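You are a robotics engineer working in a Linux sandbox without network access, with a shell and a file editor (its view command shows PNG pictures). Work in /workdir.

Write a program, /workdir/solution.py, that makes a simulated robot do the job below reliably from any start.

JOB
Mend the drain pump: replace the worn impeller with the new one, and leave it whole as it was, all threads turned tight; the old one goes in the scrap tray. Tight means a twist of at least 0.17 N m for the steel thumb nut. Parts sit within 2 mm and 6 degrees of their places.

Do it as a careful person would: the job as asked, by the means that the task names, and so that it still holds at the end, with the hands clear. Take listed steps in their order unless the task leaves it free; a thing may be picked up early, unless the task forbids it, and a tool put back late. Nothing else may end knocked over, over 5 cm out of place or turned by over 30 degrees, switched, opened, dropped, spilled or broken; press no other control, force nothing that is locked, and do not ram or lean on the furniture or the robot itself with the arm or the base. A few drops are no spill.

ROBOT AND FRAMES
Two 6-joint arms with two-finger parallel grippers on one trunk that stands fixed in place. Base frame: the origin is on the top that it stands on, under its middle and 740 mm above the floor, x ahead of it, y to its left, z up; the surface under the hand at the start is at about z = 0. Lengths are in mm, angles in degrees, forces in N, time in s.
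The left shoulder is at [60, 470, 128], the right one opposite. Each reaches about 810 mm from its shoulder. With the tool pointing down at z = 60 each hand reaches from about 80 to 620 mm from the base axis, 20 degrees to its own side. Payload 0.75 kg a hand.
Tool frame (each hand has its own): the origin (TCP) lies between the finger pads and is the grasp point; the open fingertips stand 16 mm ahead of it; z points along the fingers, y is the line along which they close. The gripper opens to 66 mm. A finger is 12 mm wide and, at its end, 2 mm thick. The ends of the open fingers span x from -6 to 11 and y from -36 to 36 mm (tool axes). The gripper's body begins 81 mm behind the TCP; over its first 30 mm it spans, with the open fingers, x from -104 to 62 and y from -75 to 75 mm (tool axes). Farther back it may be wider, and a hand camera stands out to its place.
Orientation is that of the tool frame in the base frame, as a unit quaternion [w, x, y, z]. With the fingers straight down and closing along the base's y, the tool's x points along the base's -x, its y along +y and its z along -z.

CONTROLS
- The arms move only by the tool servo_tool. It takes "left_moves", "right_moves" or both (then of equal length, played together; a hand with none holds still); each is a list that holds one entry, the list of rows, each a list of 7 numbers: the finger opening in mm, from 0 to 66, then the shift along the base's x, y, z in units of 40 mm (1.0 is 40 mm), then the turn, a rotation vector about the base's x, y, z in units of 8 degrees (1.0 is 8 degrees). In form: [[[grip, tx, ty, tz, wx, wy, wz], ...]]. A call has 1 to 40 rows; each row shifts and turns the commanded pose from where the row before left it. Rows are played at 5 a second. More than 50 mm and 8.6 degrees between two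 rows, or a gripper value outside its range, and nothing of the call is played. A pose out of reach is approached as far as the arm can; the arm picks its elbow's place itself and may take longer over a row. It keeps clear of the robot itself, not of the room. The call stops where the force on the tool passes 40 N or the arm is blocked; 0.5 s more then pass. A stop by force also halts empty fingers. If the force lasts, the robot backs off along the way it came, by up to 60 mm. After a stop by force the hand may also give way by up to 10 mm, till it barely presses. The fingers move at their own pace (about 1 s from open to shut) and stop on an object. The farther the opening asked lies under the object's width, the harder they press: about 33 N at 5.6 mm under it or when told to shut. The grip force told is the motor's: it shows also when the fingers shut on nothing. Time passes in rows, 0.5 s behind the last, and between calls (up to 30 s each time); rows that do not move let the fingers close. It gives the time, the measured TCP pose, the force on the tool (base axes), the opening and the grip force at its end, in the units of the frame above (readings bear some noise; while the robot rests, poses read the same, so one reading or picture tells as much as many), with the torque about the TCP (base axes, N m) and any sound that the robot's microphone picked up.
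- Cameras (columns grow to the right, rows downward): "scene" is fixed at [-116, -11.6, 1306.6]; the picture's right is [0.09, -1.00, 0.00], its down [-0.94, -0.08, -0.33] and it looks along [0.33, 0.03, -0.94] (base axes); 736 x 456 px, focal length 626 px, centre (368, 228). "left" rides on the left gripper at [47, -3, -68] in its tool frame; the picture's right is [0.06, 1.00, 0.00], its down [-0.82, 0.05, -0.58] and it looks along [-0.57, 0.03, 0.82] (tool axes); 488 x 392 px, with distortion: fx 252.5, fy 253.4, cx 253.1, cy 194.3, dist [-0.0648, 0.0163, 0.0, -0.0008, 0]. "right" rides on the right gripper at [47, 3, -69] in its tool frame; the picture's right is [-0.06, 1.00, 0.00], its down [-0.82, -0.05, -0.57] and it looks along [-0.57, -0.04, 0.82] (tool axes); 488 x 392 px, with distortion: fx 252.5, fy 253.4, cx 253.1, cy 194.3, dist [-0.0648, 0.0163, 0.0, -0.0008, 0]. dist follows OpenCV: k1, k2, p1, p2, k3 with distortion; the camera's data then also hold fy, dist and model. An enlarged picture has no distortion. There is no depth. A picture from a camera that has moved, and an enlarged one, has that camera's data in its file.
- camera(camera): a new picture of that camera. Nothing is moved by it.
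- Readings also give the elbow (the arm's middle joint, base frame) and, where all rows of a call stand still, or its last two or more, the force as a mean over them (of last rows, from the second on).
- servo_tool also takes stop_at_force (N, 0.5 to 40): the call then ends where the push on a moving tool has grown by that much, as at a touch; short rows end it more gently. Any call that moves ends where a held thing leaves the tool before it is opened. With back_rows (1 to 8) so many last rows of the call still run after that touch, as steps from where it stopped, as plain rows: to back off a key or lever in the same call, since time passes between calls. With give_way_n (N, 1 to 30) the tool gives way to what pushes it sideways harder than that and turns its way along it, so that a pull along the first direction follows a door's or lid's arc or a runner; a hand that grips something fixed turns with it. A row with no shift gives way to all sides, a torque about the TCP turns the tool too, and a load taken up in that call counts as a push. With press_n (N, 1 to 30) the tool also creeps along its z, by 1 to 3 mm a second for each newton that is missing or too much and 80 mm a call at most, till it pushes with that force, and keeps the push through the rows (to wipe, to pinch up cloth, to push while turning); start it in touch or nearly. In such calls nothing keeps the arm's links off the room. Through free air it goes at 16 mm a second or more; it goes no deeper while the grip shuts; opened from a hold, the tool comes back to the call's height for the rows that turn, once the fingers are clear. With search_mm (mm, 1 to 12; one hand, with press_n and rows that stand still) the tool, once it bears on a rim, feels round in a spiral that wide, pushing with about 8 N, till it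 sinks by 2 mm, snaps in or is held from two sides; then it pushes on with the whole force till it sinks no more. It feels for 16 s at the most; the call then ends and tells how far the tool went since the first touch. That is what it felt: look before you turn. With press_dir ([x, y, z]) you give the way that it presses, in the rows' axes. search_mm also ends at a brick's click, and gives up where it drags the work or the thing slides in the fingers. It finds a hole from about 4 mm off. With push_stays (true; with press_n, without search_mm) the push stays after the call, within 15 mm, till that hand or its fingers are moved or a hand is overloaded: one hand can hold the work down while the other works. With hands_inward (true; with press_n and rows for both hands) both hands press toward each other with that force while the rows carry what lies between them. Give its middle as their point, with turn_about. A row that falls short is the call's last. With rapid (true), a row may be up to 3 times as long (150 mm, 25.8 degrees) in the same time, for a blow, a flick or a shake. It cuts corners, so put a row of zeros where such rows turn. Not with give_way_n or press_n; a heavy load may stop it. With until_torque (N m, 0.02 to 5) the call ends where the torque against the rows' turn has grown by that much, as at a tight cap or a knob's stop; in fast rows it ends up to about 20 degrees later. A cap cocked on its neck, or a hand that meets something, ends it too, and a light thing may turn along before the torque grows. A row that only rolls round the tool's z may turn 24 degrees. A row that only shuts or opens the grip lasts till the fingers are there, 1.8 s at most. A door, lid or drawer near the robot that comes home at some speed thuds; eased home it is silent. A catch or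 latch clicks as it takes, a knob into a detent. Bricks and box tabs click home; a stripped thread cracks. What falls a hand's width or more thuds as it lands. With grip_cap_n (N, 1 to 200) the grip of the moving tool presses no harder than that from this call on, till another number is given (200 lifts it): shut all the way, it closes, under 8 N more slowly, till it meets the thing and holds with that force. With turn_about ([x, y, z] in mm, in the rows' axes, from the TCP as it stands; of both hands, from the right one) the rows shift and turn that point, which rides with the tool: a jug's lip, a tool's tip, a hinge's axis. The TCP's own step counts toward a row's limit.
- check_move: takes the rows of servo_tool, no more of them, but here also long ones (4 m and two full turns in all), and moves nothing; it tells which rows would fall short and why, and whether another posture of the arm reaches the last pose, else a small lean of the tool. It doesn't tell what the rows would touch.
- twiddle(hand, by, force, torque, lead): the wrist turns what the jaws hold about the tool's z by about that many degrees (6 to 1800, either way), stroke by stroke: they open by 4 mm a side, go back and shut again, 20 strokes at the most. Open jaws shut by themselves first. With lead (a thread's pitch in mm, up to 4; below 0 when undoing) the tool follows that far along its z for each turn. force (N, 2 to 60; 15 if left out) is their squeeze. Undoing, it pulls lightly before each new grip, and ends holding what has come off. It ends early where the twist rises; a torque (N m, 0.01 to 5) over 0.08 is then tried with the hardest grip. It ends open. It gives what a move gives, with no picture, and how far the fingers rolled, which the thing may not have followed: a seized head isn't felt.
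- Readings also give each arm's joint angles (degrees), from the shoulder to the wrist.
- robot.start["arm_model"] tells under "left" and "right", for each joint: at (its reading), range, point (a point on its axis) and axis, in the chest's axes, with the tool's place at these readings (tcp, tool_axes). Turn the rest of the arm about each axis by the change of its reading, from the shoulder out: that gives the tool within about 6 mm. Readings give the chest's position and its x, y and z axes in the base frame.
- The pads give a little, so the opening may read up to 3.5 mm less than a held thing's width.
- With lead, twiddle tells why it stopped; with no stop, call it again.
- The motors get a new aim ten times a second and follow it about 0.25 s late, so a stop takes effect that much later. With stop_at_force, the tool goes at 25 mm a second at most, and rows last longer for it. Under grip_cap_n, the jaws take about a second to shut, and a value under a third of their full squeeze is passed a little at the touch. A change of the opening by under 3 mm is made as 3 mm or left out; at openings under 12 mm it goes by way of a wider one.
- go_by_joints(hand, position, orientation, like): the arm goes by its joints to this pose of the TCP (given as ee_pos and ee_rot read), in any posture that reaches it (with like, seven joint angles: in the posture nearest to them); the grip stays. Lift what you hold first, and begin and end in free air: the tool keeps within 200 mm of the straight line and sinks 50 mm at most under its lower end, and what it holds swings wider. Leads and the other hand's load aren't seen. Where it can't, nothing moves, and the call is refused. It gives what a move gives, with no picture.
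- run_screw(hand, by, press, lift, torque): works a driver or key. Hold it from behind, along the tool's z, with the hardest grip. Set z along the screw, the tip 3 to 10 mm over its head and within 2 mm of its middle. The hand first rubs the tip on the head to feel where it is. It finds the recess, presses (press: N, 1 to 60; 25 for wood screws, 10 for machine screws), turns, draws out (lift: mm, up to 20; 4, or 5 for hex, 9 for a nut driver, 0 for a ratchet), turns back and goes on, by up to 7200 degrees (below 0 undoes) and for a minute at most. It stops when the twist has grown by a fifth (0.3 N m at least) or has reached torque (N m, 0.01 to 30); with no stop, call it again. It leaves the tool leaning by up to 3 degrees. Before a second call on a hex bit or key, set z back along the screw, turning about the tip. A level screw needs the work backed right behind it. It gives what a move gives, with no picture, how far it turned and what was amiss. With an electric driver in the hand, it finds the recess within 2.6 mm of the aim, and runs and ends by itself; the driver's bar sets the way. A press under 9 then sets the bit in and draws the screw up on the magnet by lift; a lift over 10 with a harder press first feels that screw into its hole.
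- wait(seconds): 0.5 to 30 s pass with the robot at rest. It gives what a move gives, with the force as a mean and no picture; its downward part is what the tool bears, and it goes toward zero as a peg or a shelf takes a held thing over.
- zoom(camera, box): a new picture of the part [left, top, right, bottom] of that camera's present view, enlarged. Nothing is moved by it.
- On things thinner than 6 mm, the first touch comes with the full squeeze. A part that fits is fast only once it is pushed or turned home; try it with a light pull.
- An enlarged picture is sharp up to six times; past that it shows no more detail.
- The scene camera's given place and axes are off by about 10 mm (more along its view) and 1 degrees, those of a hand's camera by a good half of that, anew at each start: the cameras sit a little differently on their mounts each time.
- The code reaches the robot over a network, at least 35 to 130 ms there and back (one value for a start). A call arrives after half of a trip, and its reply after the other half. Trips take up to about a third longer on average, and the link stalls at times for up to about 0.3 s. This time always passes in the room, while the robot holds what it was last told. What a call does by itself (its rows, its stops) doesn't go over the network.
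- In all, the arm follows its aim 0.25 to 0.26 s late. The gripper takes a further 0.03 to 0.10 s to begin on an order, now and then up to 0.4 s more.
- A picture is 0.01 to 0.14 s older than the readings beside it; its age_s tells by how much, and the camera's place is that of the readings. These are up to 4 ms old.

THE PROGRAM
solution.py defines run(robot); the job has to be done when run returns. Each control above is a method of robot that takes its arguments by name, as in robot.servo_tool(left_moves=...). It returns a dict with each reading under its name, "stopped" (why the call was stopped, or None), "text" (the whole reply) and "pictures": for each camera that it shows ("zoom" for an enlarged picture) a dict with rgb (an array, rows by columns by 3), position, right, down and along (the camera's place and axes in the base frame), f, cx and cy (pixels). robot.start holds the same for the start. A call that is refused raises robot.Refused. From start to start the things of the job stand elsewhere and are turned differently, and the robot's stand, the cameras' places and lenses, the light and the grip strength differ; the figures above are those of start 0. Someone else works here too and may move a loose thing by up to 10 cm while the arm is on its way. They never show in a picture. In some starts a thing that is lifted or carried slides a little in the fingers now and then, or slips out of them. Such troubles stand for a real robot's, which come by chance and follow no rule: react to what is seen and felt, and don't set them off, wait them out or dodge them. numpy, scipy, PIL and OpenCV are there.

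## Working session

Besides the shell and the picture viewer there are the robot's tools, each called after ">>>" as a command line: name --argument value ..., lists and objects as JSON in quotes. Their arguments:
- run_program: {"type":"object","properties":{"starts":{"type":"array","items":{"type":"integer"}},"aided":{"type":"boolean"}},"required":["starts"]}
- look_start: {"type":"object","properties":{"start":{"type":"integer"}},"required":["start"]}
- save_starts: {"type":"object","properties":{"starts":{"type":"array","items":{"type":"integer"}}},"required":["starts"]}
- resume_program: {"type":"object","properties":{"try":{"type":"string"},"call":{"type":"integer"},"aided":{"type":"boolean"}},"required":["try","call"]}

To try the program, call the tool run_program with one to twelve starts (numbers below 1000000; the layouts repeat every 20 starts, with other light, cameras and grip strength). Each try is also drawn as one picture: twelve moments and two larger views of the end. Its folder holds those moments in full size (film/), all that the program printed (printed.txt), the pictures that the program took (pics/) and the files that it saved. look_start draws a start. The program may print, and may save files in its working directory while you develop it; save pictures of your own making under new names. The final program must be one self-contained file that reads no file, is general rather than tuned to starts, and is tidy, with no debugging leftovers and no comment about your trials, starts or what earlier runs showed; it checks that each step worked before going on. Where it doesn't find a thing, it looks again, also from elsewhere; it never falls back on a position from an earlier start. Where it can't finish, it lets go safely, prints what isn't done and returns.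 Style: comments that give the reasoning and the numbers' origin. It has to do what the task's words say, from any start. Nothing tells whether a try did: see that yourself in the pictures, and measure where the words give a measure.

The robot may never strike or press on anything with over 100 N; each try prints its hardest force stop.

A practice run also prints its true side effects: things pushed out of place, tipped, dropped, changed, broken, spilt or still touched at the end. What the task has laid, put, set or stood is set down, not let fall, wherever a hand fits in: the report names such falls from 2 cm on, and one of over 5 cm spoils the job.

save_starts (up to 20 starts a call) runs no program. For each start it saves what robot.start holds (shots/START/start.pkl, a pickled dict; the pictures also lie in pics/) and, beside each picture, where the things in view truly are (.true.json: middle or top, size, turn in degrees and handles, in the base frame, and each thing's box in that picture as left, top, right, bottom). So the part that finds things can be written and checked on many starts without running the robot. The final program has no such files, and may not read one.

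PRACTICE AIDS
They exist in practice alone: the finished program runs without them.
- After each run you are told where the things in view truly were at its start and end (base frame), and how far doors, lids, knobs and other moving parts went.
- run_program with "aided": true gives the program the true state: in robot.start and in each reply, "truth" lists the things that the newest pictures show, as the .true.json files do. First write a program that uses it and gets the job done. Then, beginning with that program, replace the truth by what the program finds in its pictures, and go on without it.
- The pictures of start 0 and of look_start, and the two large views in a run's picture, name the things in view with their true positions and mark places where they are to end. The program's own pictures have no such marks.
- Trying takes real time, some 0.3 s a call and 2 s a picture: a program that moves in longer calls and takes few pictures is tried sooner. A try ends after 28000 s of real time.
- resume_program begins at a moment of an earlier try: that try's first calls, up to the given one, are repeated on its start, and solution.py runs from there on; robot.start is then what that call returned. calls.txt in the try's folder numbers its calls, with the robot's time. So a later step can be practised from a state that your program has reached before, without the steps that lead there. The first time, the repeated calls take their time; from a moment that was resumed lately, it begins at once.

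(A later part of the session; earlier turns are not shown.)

```bash
cd /workdir && cat src/a_geom.py src/b_models.py src/c_vision.py
```

```text
import itertools
from dataclasses import dataclass

import cv2
import numpy as np
from numpy.linalg import inv, norm
from scipy.optimize import least_squares
from scipy.spatial.transform import Rotation


# ---------------------------------------------------------------- geometry (mm, degrees)

UP = np.array([0.0, 0.0, 1.0])
DOWN = np.diag([-1.0, 1.0, -1.0])  # fingers down, closing along the base's y


def rot(vector):
    return Rotation.from_rotvec(np.array(vector, float), degrees=True).as_matrix()


def rot_z(angle):
    return rot([0, 0, angle])


def rotvec(R):
    return Rotation.from_matrix(R).as_rotvec(degrees=True)


def pose(R=np.eye(3), t=(0, 0, 0)):
    T = np.eye(4)
    T[:3, :3], T[:3, 3] = R, t
    return T


def shift(x=0, y=0, z=0):
    return pose(t=(x, y, z))


def turn_at(R, point):
    """The motion that turns by R about a point."""
    return pose(R, point - R @ point)


def apply(T, points):
    return np.asarray(points, float) @ T[:3, :3].T + T[:3, 3]


def unit(v):
    return v / (norm(v, axis=-1, keepdims=True) + 1e-12)


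def wrap(angle, period=360):
    return (angle + period / 2) % period - period / 2


def bearing(v):
    return np.degrees(np.arctan2(v[1], v[0]))


def heading(angle):
    return np.array([np.cos(np.radians(angle)), np.sin(np.radians(angle)), 0.0])


def swing(a, b):
    """The shortest rotation (a vector) that takes direction a to direction b."""
    axis = np.cross(a, b)
    return unit(axis) * np.degrees(np.arctan2(norm(axis), a @ b))


def tilt(T):
    return norm(swing(UP, T[:3, 2]))


def upright(T):
    return pose(rot(swing(T[:3, 2], UP)) @ T[:3, :3], T[:3, 3])


def around(middle, r, below, above):
    """The corners of an upright box round a point."""
    return middle + [(x, y, z) for x in (-r, r) for y in (-r, r) for z in (-below, above)]


# ---------------------------------------------------------------- shapes of the parts

def segment(a, b, step):
    n = int(norm(b - a) / step)
    return a + np.outer((np.arange(n) + 0.5) / max(n, 1), b - a), np.tile(unit(b - a), (n, 1))


class Cylinder:
    """An upright cylinder or tube. edges: which of top, bottom and sides show as edges."""

    def __init__(self, r, z0, z1, x=0, bore=0, edges="tbs"):
        self.r, self.z0, self.z1, self.bore, self.edges = r, z0, z1, bore, edges
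        self.middle = np.array([x, 0, (z0 + z1) / 2])

    def moved(self, by):
        return Cylinder(self.r, self.z0 + by[2], self.z1 + by[2], self.middle[0] + by[0], self.bore, self.edges)

    def outline(self, eye, step, edges):
        foot = self.middle * [1, 1, 0]
        for kind, r, z in (("t", self.r, self.z1), ("t", self.bore, self.z1),
                           ("b", self.r, self.z0), ("b", self.bore, self.z0)):
            if kind in edges and r:
                a = np.linspace(0, 2 * np.pi, max(8, int(2 * np.pi * r / step)), endpoint=False)
                yield (foot + np.c_[r * np.cos(a), r * np.sin(a), z + 0 * a],
                       np.c_[-np.sin(a), np.cos(a), 0 * a])
        distance = norm((eye - foot)[:2])
        if "s" in edges and distance > self.r:
            for side in (1, -1):
                rim = foot + self.r * heading(bearing(eye - foot) + side * np.degrees(np.arccos(self.r / distance)))
                yield segment(rim + self.z0 * UP, rim + self.z1 * UP, step)

    def hides(self, points, eye, margin=0.25):
        d = eye - points + 1e-9
        a, b = (self.z0 + margin - points[:, 2]) / d[:, 2], (self.z1 - margin - points[:, 2]) / d[:, 2]
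        enter, leave = np.maximum(np.minimum(a, b), 0), np.minimum(np.maximum(a, b), 1)
        o, d = (points - self.middle)[:, :2], d[:, :2]
        closest = np.clip(-(o * d).sum(1) / (d * d).sum(1), enter, leave)
        near, first, last = (norm(o + d * t[:, None], axis=1) for t in (closest, enter, leave))
        return (enter < leave) & (near < self.r - margin) & (np.maximum(first, last) > self.bore + margin)


class Box:
    """A box along the axes, with its edges rounded by r."""

    def __init__(self, x, y, z, r=0, edges="tbs"):
        self.lo, self.hi = np.array([x, y, z], float).T
        self.r, self.edges = r, edges
        self.middle = (self.lo + self.hi) / 2

    def moved(self, by):
        return Box(*np.array([self.lo + by, self.hi + by]).T, self.r, self.edges)

    def outline(self, eye, step, edges):
        lo, hi = self.lo + self.r, self.hi - self.r
        for axis in range(3):
            across = [i for i in range(3) if i != axis]
            for signs in ((-1, -1), (-1, 1), (1, -1), (1, 1)):
                if ("s" if axis == 2 else "t" if signs[1] > 0 else "b") not in edges:
                    continue
                side = np.zeros(3)
                side[across] = signs
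                a, b = np.where(side > 0, hi, lo), np.where(side >= 0, hi, lo)
                out = np.zeros(3)
                if self.r:  # a rounded edge shows only where it is part of the silhouette
                    out = unit(np.cross(b - a, eye - a))
                    out *= self.r * np.sign(out @ side)
                    if (out * side < -1e-9).any():
                        continue
                yield segment(a + out, b + out, step)

    def hides(self, points, eye, margin=0.25):
        margin += 0.3 * self.r
        d = eye - points + 1e-9
        a, b = (self.lo + margin - points) / d, (self.hi - margin - points) / d
        return np.maximum(np.minimum(a, b).max(1), 0) < np.minimum(np.maximum(a, b).min(1), 1)


def skeleton(solids, step):
    """Points along all the edges of these solids."""
    return np.vstack([points for solid in solids for points, _ in solid.outline(1000 * UP, step, "tbs")])


# The sizes of this pump, measured in pictures from several sides. Its frame lies on the table under the
# shaft, with the two studs along x and the yellow coils toward -y.
STUD = 60
COILS = np.array([0, -41, 34])
MOTOR = [Cylinder(31.9, 68, 86.1, bore=25.9, edges="ts"), Cylinder(31.9, 64, 68, edges="b"),  # housing
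         Cylinder(20, 46, 64, edges=""), Box((-9, 9), (28, 62), (64, 82), edges=""),  # neck, outlet
         Box((-79.7, 79.7), (-55, 55), (0, 5.5), edges="t"), Box((-33, 33), (-30, 30), (5.5, 46.8)),  # plate, stator
         Box((2, 31.8), (-50, -30.1), (10.4, 50.3), 4.7), Box((-31.8, -2), (-50, -30.1), (10.4, 50.3), 4.7),  # coils
         Box((-68.7, -29), (-8.75, 8.75), (72.5, 83), 1.5), Box((29, 68.7), (-8.75, 8.75), (72.5, 83), 1.5),  # arms
         Cylinder(3, 89, 110.3, -STUD, edges="ts"), Cylinder(3, 89, 110.3, STUD, edges="ts")]

PUMP_BOX = [(x, y, z) for x in (-80, 80) for y, z in ((-55, 0), (55, 0), (0, 112))]
OUTLET = Box((-9, 9), (28, 70), (64, 82))  # too dark to be fitted, but in a hand's way
SCRAP_TRAY = Box((-75, 75), (-60, 60), (0, 35))
TRAY_FLOOR = 4  # how high the floors of both trays lie

# The loose parts, each from the middle of its foot.
IMPELLER = [Cylinder(8, 11.5, 26.8, edges="ts"), Cylinder(6.5, 26.8, 28.3, edges="t"),
            Cylinder(8, 3.4, 11.5, edges=""), Cylinder(23.2, 0, 3.4, bore=3.4),
            Cylinder(19, 11.4, 11.5, edges="")]  # the circle within the corners of its five vanes
STRAINER = [Cylinder(20, 7, 24, edges="ts"), Cylinder(18.5, 24, 25.5, edges="t"),
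            Cylinder(30.1, 4.1, 7.1, bore=16.4), Cylinder(24.9, 0, 4.1, bore=20.9, edges="b")]
COVER = [Cylinder(25, 6.1, 23.1), Cylinder(15, 23.1, 47.8, bore=11.85), Cylinder(31.1, 0.3, 5.8, bore=22),
         Box((-70.8, -29), (-9.8, 9.8), (0, 6.2)), Box((29, 70.8), (-9.8, 9.8), (0, 6.2)),
         Cylinder(3.6, 6, 6.3, -STUD, edges="t"), Cylinder(3.6, 6, 6.3, STUD, edges="t")]
NUT = [Cylinder(11.85, 6.7, 16.2, bore=3.3, edges="bs"), Cylinder(11, 16.2, 17.1, bore=3.45, edges="t"),
       Cylinder(11.85, 16.1, 16.2, edges="t"), Cylinder(11.1, 5.8, 6.7, edges="b"),
       Cylinder(6.8, 0, 5.8, bore=4.1, edges="bs"), Cylinder(3.5, 1.2, 1.3, edges="b")]

# The outline of a fingertip as the hand's camera sees it, in the tool's frame with y counted from the
# finger's inner face: along its near outer edge to the tip, across the tip, back along its far edge.
FINGERTIP = np.array([[11.2, 9.3, 0], [8.2, 1.6, 16], [8.2, 0, 16], [-2.3, 0, 16], [-9.2, 1.9, -4]])


# ---------------------------------------------------------------- pictures and edge fitting

class View:
    """A picture as an ideal pinhole camera would have taken it."""

    def __init__(self, picture):
        rgb = np.ascontiguousarray(picture["rgb"])
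        self.f = picture["f"]
        self.centre = np.array([picture["cx"], picture["cy"]]) - 0.5  # pixel 0 spans 0 to 1
        if "dist" in picture:
            K = np.array([[self.f, 0, self.centre[0]], [0, self.f, self.centre[1]], [0, 0, 1]])
            real = K.copy()
            real[1, 1] = picture["fy"]
            rgb = cv2.undistort(rgb, real, np.array(picture["dist"], float), None, K)
        self.rgb = rgb
        self.size = np.array(rgb.shape[1::-1])
        axes = np.array([picture["right"], picture["down"], picture["along"]]).T
        self.given = pose(Rotation.from_matrix(axes).as_matrix(), picture["position"])
        self.pose = self.given  # a hand replaces this by its calibrated pose
        self.blocked = np.zeros(rgb.shape[:2], np.uint8)  # pixels that the fingers cover
        self.unclaimed = np.ones(rgb.shape[:2], np.float32)  # 0 on edges that belong to known things
        # The square root evens out the contrast of edges in light and in shadow.
        self.image = cv2.GaussianBlur(16 * np.sqrt(rgb.astype(np.float32) + 4), (0, 0), 0.7)

    def pixel(self, seen):
        """Pixels of points given in the camera's frame."""
        return self.centre + self.f * seen[..., :2] / np.maximum(seen[..., 2:], 1e-3)

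    def project(self, points):
        return self.pixel(apply(inv(self.pose), points))

    def ray(self, pixel):
        return self.pose[:3, :3] @ np.r_[(np.asarray(pixel) - self.centre) / self.f, 1]

    def on_plane(self, pixel, z):
        ray = self.ray(pixel)
        return self.pose[:3, 3] + ray * (z - self.pose[2, 3]) / min(ray[2], -1e-3)

    def shows(self, pixels):
        pixels = np.reshape(pixels, (-1, 2))
        inside = ((pixels > 3) & (pixels < self.size - 4)).all(-1)
        col, row = np.clip(pixels, 0, self.size - 1).astype(int).T
        return inside & (self.blocked[row, col] == 0)

    def covers(self, mask, points):
        """Which of these points the picture shows inside a mask."""
        pixels = self.project(np.reshape(points, (-1, 3)))
        col, row = np.clip(np.round(pixels), 0, self.size - 1).astype(int).T
        return self.shows(pixels) & mask[row, col]

    def sample(self, pixels, image=None):
        pixels = pixels.astype(np.float32)
        return cv2.remap(self.image if image is None else image, pixels[..., 0], pixels[..., 1],
                         cv2.INTER_CUBIC, borderMode=cv2.BORDER_REPLICATE)

    def edges_across(self, pixels, normals, reach, count=3):
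        """Offsets and strengths of the strongest edges along each normal."""
        s = np.arange(-reach - 1.5, reach + 1.75, 0.5)
        along = normals[:, ::-1] * [1, -1]
        line = pixels[:, None] + s[None, :, None] * normals[:, None]
        profile = sum(self.sample(line + k * along[:, None]) for k in (-1.5, 0, 1.5)) / 3
        slope = norm(profile[:, 2:] - profile[:, :-2], axis=2)
        a, b, c = slope[:, :-2], slope[:, 1:-1], slope[:, 2:]
        peaks = np.where((b > a) & (b >= c) & (b > 3), b, 0)  # below 3 it is the camera's grain
        peaks *= self.sample(line[:, 2:-2], self.unclaimed) > 0.5
        offsets = s[2:-2] + 0.25 * (a - c) / np.minimum(a - 2 * b + c, -1e-6)
        best = np.argsort(-peaks, 1)[:, :count]
        return np.take_along_axis(offsets, best, 1), np.take_along_axis(peaks, best, 1)


def zoom_box(pixels, size, margin=12):
    """A box of the picture's shape round these pixels, enlarging it five times at the most."""
    pixels = np.clip(pixels, 0, size)
    lo, hi = pixels.min(0) - margin, pixels.max(0) + margin
    half = size / 2 * np.clip(((hi - lo) / size).max(), 1 / 5, 0.92)
    middle = np.clip((lo + hi) / 2, half, size - half)
    return np.round(np.r_[middle - half, middle + half]).astype(int).tolist()


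def unhidden(view, points, bodies):
    """Which points no solid of these bodies (each a model and its pose) hides from the camera."""
    keep = apply(inv(view.pose), points)[:, 2] > 20
    for solids, T in bodies:
        local, eye = apply(inv(T), points), apply(inv(T), view.pose[:3, 3])
        for solid in solids:
            keep &= ~solid.hides(local, eye)
    return keep


def visible(view, solids, T, others=(), spacing=4):
    """The edge points of a model at pose T that no solid hides, with their pixels and normals."""
    to_camera = inv(view.pose) @ T
    eye = inv(to_camera)[:3, 3]
    depth = norm(apply(to_camera, solids[0].middle))
    points, tangents = map(np.vstack, zip(*(e for s in solids
                                            for e in s.outline(eye, spacing * depth / view.f, s.edges))))
    keep = unhidden(view, apply(T, points), [(solids, T), *others])
    points, tangents = points[keep], tangents[keep]
    pixels = view.pixel(apply(to_camera, points))
    along = unit(view.pixel(apply(to_camera, points + 0.01 * tangents)) - pixels)
    return points, pixels, along[:, ::-1] * [-1, 1]


def match(view, solids, T, others=(), spacing=4):
    """Those of the visible edge points that lie in the picture and not behind a finger."""
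    points, pixels, normals = visible(view, solids, T, others, spacing)
    keep = view.shows(pixels)
    return points[keep], pixels[keep], normals[keep]


def search(view, solids, poses, radius, others=(), step=1.5, count=3):
    """The likeliest poses of a model among these and all within radius of them on their level.

    A pose scores by how much stronger the picture's slope is across its edges than along them, so that
    print and clutter average out.
    """
    scale = view.f * step / norm(poses[0][:3, 3] - view.pose[:3, 3])  # pixels per step
    smooth = cv2.GaussianBlur(view.image, (0, 0), max(0.5, 0.5 * scale))
    dx, dy = (cv2.Sobel(smooth, cv2.CV_32F, 1 - k, k) * max(1, scale / 2) / 4 for k in (0, 1))
    tensor = np.dstack([(dx * dx).sum(2), (dx * dy).sum(2), (dy * dy).sum(2)]) * view.unclaimed[..., None]
    span = np.arange(-(radius // step), radius // step + 1) * step
    grid = np.array([(x, y, 0) for x in span for y in span if np.hypot(x, y) <= radius])
    found = []
    for T in poses:
        points, _, normals = visible(view, solids, T, others, 2 * max(scale, 1))
        if len(points) < 12:
            continue
        pick = slice(None, None, len(points) // 100 + 1)
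        pixels = view.project(apply(T, points[pick]) + grid[:, None])
        shown = view.shows(pixels).reshape(len(grid), -1)
        col, row = np.moveaxis(np.clip(np.round(pixels), 0, view.size - 1).astype(int), 2, 0)
        xx, xy, yy = np.moveaxis(tensor[row, col], 2, 0)
        nx, ny = normals[pick].T
        across = np.clip(xx * nx * nx + 2 * xy * nx * ny + yy * ny * ny, 0, xx + yy)
        across, along = np.sqrt(across), np.sqrt(xx + yy - across)
        score = (shown * (across - along) / (across + along + 8)).sum(1) / np.maximum(shown.sum(1), 0.7 * len(nx))
        for _ in range(count):
            best = np.argmax(score)
            found.append((score[best], shift(*grid[best]) @ T))
            score[norm(grid - grid[best], axis=1) < 4 * step] = -1
    return [T for _, T in sorted(found, key=lambda entry: -entry[0])[:count]]


def fit(view, solids, T, reaches=(12, 8, 5, 3, 2), others=(), slack=(20, 8), pivot=None):
    """Moves a model from pose T until its edges lie on the picture's.

    slack is how far (mm, degrees; a pair, or six values in the base's axes) the true pose may lie
    from T. Returns the pose and the share of the model's visible edges that were found.
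    """
    pivot = solids[0].middle if pivot is None else np.asarray(pivot, float)
    stiffness = 1 / np.repeat(slack, 6 // len(slack)).astype(float) ** 2
    start, to_camera = T, inv(view.pose)
    for reach in reaches:
        points, pixels, normals = match(view, solids, T, others)
        if len(points) < 12:
            return T, 0.0
        offsets, strength = view.edges_across(pixels, normals, reach)
        for k in range(6):
            width = max(0.6, 0.5 * reach * 0.8 ** k)
            world, centre = apply(T, points), apply(T, pivot)
            seen = apply(to_camera, world)
            miss = offsets - ((view.pixel(seen) - pixels) * normals).sum(1)[:, None]
            # Each point is drawn to its candidate edges by their strength and nearness.
            pull = strength / (strength + 8) * np.exp(-0.5 * (miss / width) ** 2)
            total = pull.sum(1)
            # Neighbouring points err alike, so about eight of them count as one measurement.
            weight = total / (total + 0.3) / (8 * width ** 2)
            grad = np.c_[normals, -(normals * seen[:, :2]).sum(1) / seen[:, 2]] * view.f / seen[:, 2:]
            grad = grad @ to_camera[:3, :3]
            J = np.c_[grad, np.radians(np.cross(world - centre, grad))]
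            drift = np.r_[centre - apply(start, pivot), rotvec(T[:3, :3] @ start[:3, :3].T)]
            step = np.linalg.solve(J.T @ (J * weight[:, None]) + np.diag(stiffness),
                                   J.T @ (weight * (pull * miss).sum(1) / (total + 1e-9)) - stiffness * drift)
            T = shift(*step[:3]) @ turn_at(rot(step[3:]), centre) @ T
    return T, float(((np.abs(miss) < 1.2) & (strength > 0)).any(1).mean())


def claim(view, bodies):
    """Keeps the edges of these bodies, where the picture shows them, from being taken for something else's."""
    for solids, T in bodies:
        T, score = fit(view, solids, T, (8, 5, 3, 2), slack=(3, 1))
        for pixel in match(view, solids, T, spacing=1)[1] if score > 0.45 else ():
            cv2.circle(view.unclaimed, np.round(pixel).astype(int), 2, 0, -1)


def colour_masks(rgb):
    r, g, b = cv2.GaussianBlur(rgb.astype(np.float32), (0, 0), 1).transpose(2, 0, 1)
    return {"yellow": (np.minimum(r, g) - b > 0.45 * r + 4) & (g > 0.62 * r) & (g < 1.12 * r) & (r > 35),
            "red": (r > 1.8 * g + 8) & (r > 1.8 * b + 8),
            "blue": (b > 1.25 * r + 6) & (b > 1.06 * g)}


def mat_mask(rgb):
    """The pixels with the hue of the green mat, whatever the camera's colour cast and in shadow too."""
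    light = np.log(cv2.GaussianBlur(rgb.astype(np.float32), (0, 0), 1.2) + 6)
    hue = light - light.mean(2, keepdims=True)
    green = (hue[..., 1] > 0.06) & (hue[..., 1] > hue[..., 2]) & (hue[..., 1] > hue[..., 0] + 0.08)
    usual = np.median(hue[green], 0) if green.any() else np.zeros(3)
    return norm(hue - usual, axis=2) < 0.5 * norm(usual)


def best(fits):
    return max(fits, key=lambda result: result[1], default=(None, 0.0))


def opened(mask, width):
    """A mask without what is narrower than width."""
    return cv2.morphologyEx(mask.astype(np.uint8), cv2.MORPH_OPEN, np.ones((width, width), np.uint8)) > 0


def blobs(mask, join=1):
    """Middle pixel and area of each patch of a mask, largest first; gaps under join pixels don't count."""
    _, _, stats, middles = cv2.connectedComponentsWithStats((~opened(~mask, join)).astype(np.uint8))
    return sorted(zip(middles[1:], stats[1:, cv2.CC_STAT_AREA]), key=lambda blob: -blob[1])


def odd_things(view, bodies):
    """Where the picture shows something of a part's size that is neither mat nor tray nor one of these bodies."""
    masks = colour_masks(view.rgb)
    known = (mat_mask(view.rgb) | masks["blue"] | masks["red"]) | view.blocked
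    for solids, T in bodies:
        for solid in solids:
            pixels = np.clip(view.project(apply(T, skeleton([solid], 4))), -2000, 2000)
            cv2.fillConvexPoly(known, cv2.convexHull(np.round(pixels).astype(np.int32)), 1)
    for pixel, area in blobs(opened(known == 0, 4), 3):
        point = view.on_plane(pixel, 12)
        if 60 < area * (norm(point - view.pose[:3, 3]) / view.f) ** 2 < 9000:  # mm2, with its shadow
            yield point * [1, 1, 0]


def find_tray(view, near, radius, others=()):
    """The pose of the red scrap tray and the share of it that is seen. Its outline is laid over the
    picture so as to hold the most red and the least of anything else."""
    cell, red = 4, colour_masks(view.rgb)["red"]
    span = np.arange(-radius - 100, radius + 101, cell)
    points = np.array([(near[0] + x, near[1] + y, 28) for x in span for y in span])  # just under its rim
    seen = view.shows(view.project(points)) & unhidden(view, points, others)
    votes = (seen * np.where(view.covers(red, points), 1, -1)).reshape(len(span), -1).astype(np.float32)
    x, y = np.mgrid[-100:101:cell, -100:101:cell]
    found = []
    for yaw in range(0, 180, 6):
        c, s, _ = heading(yaw)
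        outline = (np.abs(c * x + s * y) < SCRAP_TRAY.hi[0]) & (np.abs(c * y - s * x) < SCRAP_TRAY.hi[1])
        share = cv2.filter2D(votes, -1, outline.astype(np.float32), borderType=cv2.BORDER_CONSTANT) / outline.sum()
        middle = points[share.ravel() >= share.max() - 0.005].mean(0)
        found.append((pose(rot_z(yaw), middle * [1, 1, 0]), share.max()))
    note("tray", best(found)[0][:3, 3], best(found)[1], view=view, items=[([SCRAP_TRAY], best(found)[0])])  # DBG
    return best(found)


def within_tray(tray, point):
    return (np.abs(apply(inv(tray), point)[:2]) < SCRAP_TRAY.hi[:2] - 15).all()


class Table:
    """A map of the table, put together from the hands' pictures: where the bare mat is, and the trays."""
    CELL = 4
    POINTS = np.moveaxis(np.mgrid[0:640:CELL, -640:640:CELL, 0:1][..., 0], 0, 2).astype(float)

    def __init__(self, views, pump):
        self.mat, self.blue, self.red, beside_pump = np.zeros((4, *self.POINTS.shape[:2]), bool)
        points = self.POINTS.reshape(-1, 3)
        for view in views:
            clear, masks = unhidden(view, points, [pump]), colour_masks(view.rgb)
            mat, blue, red = ((clear & view.covers(mask, points)).reshape(self.mat.shape)
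                              for mask in (mat_mask(view.rgb), masks["blue"], masks["red"]))
            self.mat, self.blue, self.red = self.mat | mat, self.blue | blue, self.red | red
            beside_pump |= clear.reshape(mat.shape)
        # What is at the back, wider than any part and neither mat (as specks of its print seem) nor tray nor
        # pump, is the leaflet.
        low = opened(self.mat, 7) | opened(self.blue, 7) | self.red | ~beside_pump | (self.POINTS[..., 0] < 280)
        self.from_leaflet = self.reach(~opened(~low, 19))
        # Seen from aside, the parts tray's low rim hides or mimics up to 20 mm of its floor.
        self.room = np.maximum(self.reach(self.mat), self.reach(self.blue & ~self.mat) - 20)

    def reach(self, layer):
        """How far a layer reaches round each cell."""
        return cv2.distanceTransform(cv2.medianBlur(layer.astype(np.uint8), 3), cv2.DIST_L2, 5) * self.CELL

    def at(self, layer, points):
        cells = np.round((points - self.POINTS[0, 0])[..., :2] / self.CELL).astype(int)
        row, col = np.moveaxis(np.clip(cells, 0, np.array(layer.shape) - 1), -1, 0)
        return layer[row, col]

    def floor(self, point):
        """The height of the mat, or of a tray's floor, at this point."""
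        return TRAY_FLOOR * self.at((self.blue | self.red) & ~self.mat, point)

    def near_leaflet(self, points, margin):
        """The leaflet leans back by 0.5 mm for each mm of height; 0.3 are counted on."""
        return self.at(self.from_leaflet, points - points[..., 2:] * [0.3, 0, 0]) < margin
```

```bash
cd /workdir && cat src/d_hand.py
```

```text
# ---------------------------------------------------------------- one arm

PINCH = np.array([0, 0, 11.0])  # the point of the tool that parts are held at, 5 mm above the fingertips
# Points of the gripper's body, its camera and the wrist, as given for the robot.
BODY = np.array([(x, y, z) for x in (-104, -62, -20, 21, 62) for y in (-75, -37, 0, 37, 75) for z in (-81, -111)]
                + [(x, y, -55) for x in (35, 70) for y in (-20, 20)]
                + [(x, y, -230) for x in (-45, 45) for y in (-45, 45)])
TURNS = (0, 45, -45, 90, -90, 22, -22, 68, -68, 112, -112, 135, -135, 158, -158, 180)  # of the wrist, by preference


class Trouble(Exception):
    """A step did not work; the text says what is wrong."""


def within_hand(points, gap, margin=6):
    """Which of these points of the tool's frame lie in or near the body, the camera or the fingers, which
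    widen toward the body as their tips' outline does."""
    x, y, z = np.transpose(points)
    back = 16 - z
    depths = ([83 - np.abs(x + 21), 75 - np.abs(y), -81 - z], [52 - np.abs(x - 30), 40 - np.abs(y), -50 - z],
              [x + 2.3 + 0.34 * back, 8.2 + 0.18 * back - x, gap / 2 + 1.6 + 0.48 * back - np.abs(y), back + 3 - margin])
    return np.any([np.min(depth, 0) > -margin for depth in depths], 0)


def tool(point, yaw, lean=0, at=(0, 0, 0)):
    """A tool pose: fingers down, turned by yaw, then leaning about the line along which they close.

    The tool's point `at` lies at `point`. At yaw 0 the hand's camera is on the robot's side; a positive
    lean points the fingers away from it.
    """
    return pose(rot_z(yaw) @ rot([0, -lean, 0]) @ DOWN, point) @ shift(*-np.array(at, float))


class Hand:
    def __init__(self, robot, name, state):
        self.robot, self.name, self.state = robot, name, state
        arm = robot.start["arm_model"][name]
        joints = np.array(arm["point"])
        self.shoulder = joints[1] + robot.start["chest position"]
        self.upper, self.fore = norm(joints[3] - joints[1]), norm(joints[5] - joints[3])
        self.length = norm(arm["tcp"] - joints[5])
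        self.side = np.sign(self.shoulder[1])
        self.grip, self.station = 66, None
        self.droop = 8  # how far under its command the tool comes to rest
        self.aim, self.aim_known = pose(DOWN, self.read[:3, 3]), False  # the command, from which the rows count
        self.offsets = np.zeros(6)  # true joint angles less those read
        first = View(robot.start["pictures"][name])
        self.given_mount = inv(self.read) @ first.given
        self.mount = self.finger_mount = self.given_mount  # the camera in the tool's frame
        self.lens = first.f, first.centre + 0.5, first.size
        self.pads = np.zeros((2, 3))  # how far each finger sits from where it should
        self.part, self.held, self.width = None, None, 0  # what the fingers hold, its pose in them, across how much

    # -------- readings and the arm's geometry

    def value(self, key):
        return self.state[f"{self.name}_{key}"]

    @property
    def gap(self):
        return self.value("finger_gap")

    @property
    def force(self):
        return np.array(self.value("ft_force"))

    @property
    def twist(self):
        """The torque (N m) that works against a clockwise turn of the tool."""
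        return -float(self.value("ft_torque") @ self.read[:3, 2])

    @property
    def read(self):
        w, x, y, z = self.value("ee_rot")
        return pose(Rotation.from_quat([x, y, z, w]).as_matrix(), self.value("ee_pos"))

    @property
    def pose(self):
        return self.corrected(self.read, self.offsets)

    def posture(self, T):
        """Wrist, elbow, the elbow's axis and the wrist's pitch axis of the elbow-up arm with its tool at T."""
        wrist = apply(T, [0, 0, -self.length])
        span = wrist - self.shoulder
        across = unit(np.cross(UP, span))
        cos = (self.upper ** 2 + span @ span - self.fore ** 2) / (2 * self.upper * norm(span))
        elbow = self.shoulder + rot(-across * np.degrees(np.arccos(min(cos, 1)))) @ unit(span) * self.upper
        return wrist, elbow, across, unit(np.cross(wrist - elbow, T[:3, 2]))

    def corrected(self, T, offsets):
        """Where the tool at T gets to when each of the six joints turns by its offset."""
        wrist, elbow, across, pitch_axis = self.posture(T)
        joints = ((self.shoulder, UP), (self.shoulder, across), (elbow, across),
                  (wrist, unit(wrist - elbow)), (wrist, pitch_axis), (wrist, T[:3, 2]))
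        for (point, axis), angle in reversed(list(zip(joints, offsets))):
            T = turn_at(rot(axis * angle), point) @ T
        return T

    def reading_for(self, T):
        aim = T
        for _ in range(3):
            aim = aim @ inv(self.corrected(aim, self.offsets)) @ T
        return aim

    def distance(self, points):
        return norm((points - self.shoulder)[..., :2], axis=-1)

    def azimuth(self, point):
        return bearing(point - self.shoulder)

    def roll(self, T):
        """The last joint's angle: 0 with the camera toward the shoulder."""
        pitch_axis = self.posture(T)[3]
        return np.degrees(np.arctan2(-T[:3, 0] @ pitch_axis, T[:3, 1] @ pitch_axis))

    def spare_reach(self, T):
        """How many mm the arm could stretch further at T; below 0 where a joint would be near its end."""
        wrist, elbow, _, _ = self.posture(T)
        limits = (118 - norm(swing(unit(wrist - elbow), T[:3, 2])), self.distance(T[:3, 3]) - 190)
        return self.upper + self.fore - norm(wrist - self.shoulder) if min(limits) > 0 else min(limits)

    def at_ease(self, T):
        """Whether the arm reaches T with the wrist well bent, and rolled far less than it can be."""
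        wrist, elbow, across, _ = self.posture(T)
        return self.spare_reach(T) >= 8 and np.cross(unit(wrist - elbow), T[:3, 2]) @ across > 0.25 and abs(self.roll(T)) < 137

    def leaning(self, T, lean, about=PINCH):
        """T, leaning outward in the arm's plane about a point of the tool."""
        centre = apply(T, about)
        return turn_at(rot(-lean * np.cross(UP, heading(self.azimuth(centre)))), centre) @ T

    def lean_needed(self, T, spare=12, about=PINCH):
        return next((lean for lean in range(60) if self.spare_reach(self.leaning(T, lean, about)) >= spare), 60)

    def within_reach(self, T, spare=12, about=PINCH):
        return self.leaning(T, self.lean_needed(T, spare, about), about)

    def roll_range(self, T):
        """How far the wrist may roll either way at T: to 10 degrees from its ends, unless the gripper's body
        would come within 65 mm of the axis of the robot's pole."""
        def limit(sense):
            for roll in range(0, 165, 5):
                body = apply(T @ pose(rot_z(self.roll(T) - sense * (roll + 5))), BODY)
                if roll >= 45 and norm(body[:, :2], axis=1).min() < 65:
                    return sense * roll
            return sense * 165
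        return limit(-1), limit(1)

    def watching(self, point, distance, roll=0):
        """A pose from which the camera sees a point that far below the tool just ahead of the fingertips."""
        at = (-0.3 * distance, 0, distance)
        return self.within_reach(tool(point, self.azimuth(point) + roll, at=at), about=at)

    # -------- motion

    def call(self, control, **options):
        try:
            reply = getattr(self.robot, control)(**options)
        except self.robot.Refused as refusal:
            raise Trouble(f"the {self.name} arm can't move so: {refusal}") from refusal
        self.state.update(reply)
        return reply

    def play(self, aims, grip=None, **options):
        """Sets the grip, then leads the commanded pose through these poses."""
        if grip is not None:
            self.grip, aims = grip, [self.aim, *aims]
        rows, last = [], self.aim
        for T in aims:
            rows.append([float(self.grip), *((T[:3, 3] - last[:3, 3]) / 40).tolist(),
                         *(rotvec(T[:3, :3] @ last[:3, :3].T) / 8).tolist()])
            last = T
        for k in range(0, len(rows), 40):
            stopped = self.call("servo_tool", **{f"{self.name}_moves": [rows[k:k + 40]]}, **options)["stopped"] or ""
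            if stopped:
                break
        self.aim = last
        if stopped:  # the robot has chosen a new command, somewhere near the reading
            self.aim, self.aim_known = self.read, False
        if self.part and ("left the tool" in stopped or self.gap < self.width - 5):
            raise Trouble(f"the {self.part.name} has left the fingers")
        if stopped and "left the tool" not in stopped:
            raise Trouble(f"the {self.name} hand meets something")

    def sync(self):
        """Makes the robot's command equal to aim again; go_by_joints is the one control that takes a pose."""
        if not self.aim_known:
            x, y, z, w = Rotation.from_matrix(self.aim[:3, :3]).as_quat().tolist()
            self.call("go_by_joints", hand=self.name, position=self.aim[:3, 3].tolist(), orientation=[w, x, y, z],
                      like=self.value("joint angles"))
            self.aim_known = True

    def path(self, a, b, step):
        """Poses on the straight line from a to b, with the wrist rolling the way that its range allows."""
        leans = [swing(-UP, T[:3, 2]) for T in (a, b)]
        yaws = [self.azimuth(T[:3, 3]) + wrap(bearing(-(rot(-lean) @ T[:3, 0])) - self.azimuth(T[:3, 3]))
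                for T, lean in zip((a, b), leans)]
        n = int(max(norm(b[:3, 3] - a[:3, 3]) / step, (abs(yaws[1] - yaws[0]) + norm(leans[1] - leans[0])) / 8)) + 1
        return [pose(rot(leans[0] + s * (leans[1] - leans[0])) @ rot_z(yaws[0] + s * (yaws[1] - yaws[0])) @ DOWN,
                     a[:3, 3] + s * (b[:3, 3] - a[:3, 3])) for s in np.arange(1, n + 1) / n]

    def move(self, *targets, step=25, **options):
        """Moves the tool through these true poses."""
        self.station = None
        stops = [self.aim] + [shift(z=self.droop) @ self.reading_for(T) for T in targets]
        self.play([T for a, b in zip(stops, stops[1:]) for T in self.path(a, b, step)], **options)

    def travel(self, target, level, **options):
        """Goes up, across with the pinch at least at this level, and down to target."""
        ends = [self.corrected(shift(z=-self.droop) @ self.aim, self.offsets), target]
        tops = [self.within_reach(shift(z=max(0, level - apply(T, PINCH)[2])) @ T, spare=8) for T in ends]
        self.move(*tops, target, step=35, **options)
        if self.aim_known:
            self.droop = np.clip((self.aim - self.read)[2, 3], 0, 15)
        self.sync()

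    def overlooking(self, inward, lean=15):
        """A pose with the camera 400 mm over the table, turned so many degrees from ahead toward the middle."""
        return tool(self.shoulder + 250 * heading(-self.side * inward) + 220 * UP, -self.side * inward, lean)

    def overlook(self, inward):
        if self.station != inward:
            self.travel(self.overlooking(inward), 200)
            self.station = inward

    def park(self):
        self.overlook(15)

    def nudge(self, offset, turn=(0, 0, 0), about=PINCH, rows=1):
        """Shifts and turns the commanded pose (in the base's axes, about a point of the tool)."""
        centre, rows = apply(self.aim, about), max(rows, int(norm(offset) / 25 + norm(turn) / 8) + 1)
        self.play([shift(*(s * np.array(offset, float))) @ turn_at(rot(s * np.array(turn, float)), centre) @ self.aim
                   for s in np.arange(1, rows + 1) / rows])

    def rise(self, height):
        """Goes straight up; at the edge of its reach the tool leans as it goes."""
        top = shift(z=height) @ self.aim
        self.play(self.path(self.aim, self.within_reach(top, spare=min(2, self.spare_reach(self.aim))), 7))

    def back_out(self, length):
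        """Draws the tool back along its fingers."""
        self.play(self.path(self.aim, self.within_reach(self.aim @ shift(z=-length), min(2, self.spare_reach(self.aim))), 7))

    def spin(self, angle, rise=0, about=PINCH, **options):
        """Rolls the tool (clockwise from above if positive); such rows allow 24 degrees and 0.4 mm."""
        n = int(max(abs(angle) / 23.9, np.hypot(rise, np.radians(angle) * about[0]) / 0.39)) + 1
        self.play([self.aim @ shift(z=-rise * s) @ turn_at(rot_z(angle * s), about)
                   for s in np.arange(1, n + 1) / n], **options)

    def spin_to(self, roll, **options):
        self.spin(self.roll(self.aim) - roll, **options)

    def wiggle(self, offset, angle, circle=0):
        """Shifts the command while the held part turns to and fro about its own axis and, with circle, feels
        round on a spiral that wide. Sliding one way takes away most of the friction across it."""
        n = 4 * max(int(np.ceil(angle / 8)), 4 if circle else 1)
        self.play([shift(*(s * offset + circle * np.sin(np.pi * s) * heading(720 * s))) @ self.aim
                   @ turn_at(rot(self.held[:3, 2] * angle * (1 - 4 * abs((s + 0.25) % 1 - 0.5))), self.held[:3, 3])
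                   for s in np.arange(1, n + 1) / n])

    def error(self, target, point=PINCH):
        """The shift of a point of the tool and the turn that would bring the tool to target."""
        now = self.pose
        return apply(target, point) - apply(now, point), rotvec(target[:3, :3] @ now[:3, :3].T)

    def trim(self, target, point=PINCH, within=(1.5, 2.5, 1.5), tries=6):
        """Brings a point of the tool to its place at target, within so many mm sideways and in height and
        so many degrees.

        Friction holds each joint until the command has moved some mm on and then lets it jump, so only
        what is out of bounds is corrected, and by 0.6 of its size.
        """
        for _ in range(tries):
            offset, turn = self.error(target, point)
            out = np.array([norm(offset[:2]), abs(offset[2]), norm(turn)]) > within
            if not out.any():
                break
            self.nudge(0.6 * offset * out[[0, 0, 1]], 0.6 * turn * out[2], point)
        if _: note("trim", _, *self.error(target, point))  # DBG

    def set_grip(self, opening, **options):
        self.play([self.aim], opening, **options)
        return self.gap

    # -------- the hand's camera

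    def camera_pose(self):
        return self.pose @ self.mount

    def finger_outline(self, finger, gap):
        sign = (1, -1)[finger]
        return (FINGERTIP + [0, gap / 2, 0]) * [1, sign, 1] + self.pads[finger]

    def look(self, points=None, margin=12):
        """A picture enlarged to hold these points of the base frame, or the whole view."""
        if points is None:
            picture = self.robot.camera(camera=self.name)["pictures"][self.name]
        else:
            f, centre, size = self.lens
            seen = apply(inv(self.camera_pose()), points)
            box = zoom_box(centre + f * seen[:, :2] / np.maximum(seen[:, 2:], 10), size, margin)
            picture = self.robot.zoom(camera=self.name, box=box)["pictures"]["zoom"]
        view = View(picture)
        T = view.given @ inv(self.given_mount)  # a newer reading: the arm creeps on for a while after a move
        self.state[f"{self.name}_ee_pos"] = T[:3, 3]
        self.state[f"{self.name}_ee_rot"] = np.roll(Rotation.from_matrix(T[:3, :3]).as_quat(), 1)
        view.read, view.gap, view.pose = self.read, self.gap, self.camera_pose()
        for finger in (0, 1):
            corners = view.pixel(apply(inv(self.mount), self.finger_outline(finger, self.gap)))
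            ends = [corners[tip] + 3000 * unit(corners[end] - corners[tip]) for tip, end in ((1, 0), (3, 4))]
            polygon = np.round(np.vstack([ends[0], corners[1:4], ends[1]])).astype(np.int32)
            cv2.fillPoly(view.blocked, [polygon], 1)
            cv2.polylines(view.blocked, [polygon], True, 1, int(2.4 * view.f / 90) + 3)  # 1.2 mm all round
        return view

    def see_fingers(self):
        """Finds the camera's true place on the hand from the fingertips at two openings."""
        views = []
        for opening in (30, 58):
            self.set_grip(opening)
            views.append(self.look(apply(self.pose, [[x, y, 8] for x in (-25, 25) for y in (-44, 44)])))
        spots = [(i, s) for i, n in enumerate((12, 1, 8, 12)) for s in (np.arange(n) + 1) / (n + 1)]

        def outline(view, finger, offset):
            corners = self.finger_outline(finger, view.gap) - self.pads[finger]
            points = np.array([corners[i] + s * (corners[i + 1] - corners[i]) for i, s in spots])
            pixels = view.pixel(apply(inv(self.given_mount), points + np.asarray(offset)[..., None, :]))
            corners = view.pixel(apply(inv(self.given_mount), corners))
            along = unit(np.diff(corners, axis=0))[[i for i, _ in spots]]
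            return pixels, along[:, ::-1] * [-1, 1] * (1, -1)[finger]  # the normals point outward

        # The mount is some 6 mm off, and more along the view: three times that is searched for the place
        # where the outlines are dark inside and light outside.
        grid = np.mgrid[-18:18.1:1.2, -18:18.1:1.2, -28:28.1:4].reshape(3, -1).T @ self.given_mount[:3, :3].T
        score = 0
        for view in views:
            grey = cv2.GaussianBlur(np.log(view.rgb.max(2).astype(np.float32) + 8), (0, 0), 1.5)
            for finger in (0, 1):
                pixels, normals = outline(view, finger, grid)
                contrast = view.sample(pixels + 5 * normals, grey) - view.sample(pixels - 5 * normals, grey)
                score = score + np.clip(contrast, -0.4, 0.4).mean(1)
        x = np.r_[grid[np.argmax(score)], np.zeros(6)]
        for reach in (9, 5, 3):
            found = []
            for view in views:
                for finger in (0, 1):
                    pixels, normals = outline(view, finger, x[:3] + x[3:].reshape(2, 3)[finger])
                    offsets, strength = view.edges_across(pixels, normals, reach, 1)
                    found.append((view, finger, pixels + offsets * normals, strength[:, 0] > 6))

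            def misses(x):
                # Fingers sit about 0.6 mm off each and have a little play, worth 2 px.
                parts = [x[3:] / 0.6]
                for view, finger, edge, valid in found:
                    pixels, normals = outline(view, finger, x[:3] + x[3:].reshape(2, 3)[finger])
                    parts.append(((pixels - edge) * normals).sum(1)[valid] / 2)
                return np.concatenate(parts)
            result = least_squares(misses, x, loss="soft_l1")
            x = result.x
        self.finger_mount = shift(*-x[:3]) @ self.given_mount
        self.mount, self.pads = self.finger_mount, x[3:].reshape(2, 3)
        note("fingers", (np.abs(result.fun[6:]) < 1).sum() / (4 * len(spots)), -x[:3], x[3:], view=views[0])  # DBG
        return (np.abs(result.fun[6:]) < 1).sum() > 0.7 * 4 * len(spots)

    def calibrate(self, sightings, pump):
        """Fits the joints' offsets, the camera's mount and the pump's place to sightings of the pump.

        A sighting is a pose as read and the pump's pose in the camera's frame. The spreads allowed are
        those given for the robot: the wrist's joints err by degrees, the big joints by half a degree.
        """
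        tip = np.array([0, 0, 16.0])

        def unpack(x):
            mount = shift(*x[6:9]) @ turn_at(rot(x[9:12]), tip) @ self.finger_mount
            return x[:6], mount, pose(rot_z(bearing(pump[:3, 0]) + x[14]), (*(pump[:2, 3] + x[12:14]), 0))

        def misses(x):
            offsets, mount, place = unpack(x)
            parts = [x / [0.5, 0.5, 0.5, 3, 3, 3, 0.6, 0.5, 0.8, 0.5, 0.5, 0.5, 200, 200, 50]]
            for read, seen in sightings:
                T = self.corrected(read, offsets) @ mount @ seen
                blur = max(1, norm(seen[:3, 3]) / 300) ** 2  # a far sighting tells less
                parts.append((apply(T, 100 * UP) - apply(place, 100 * UP)) / (0.6 * blur))
                parts.append(rotvec(T[:3, :3] @ place[:3, :3].T) / [0.2, 0.2, 0.4] / blur)
            return np.concatenate(parts)
        result = least_squares(misses, np.zeros(15))
        self.offsets, self.mount, place = unpack(result.x)
        return place, float(np.sqrt(np.mean(result.fun[15:] ** 2)))
```

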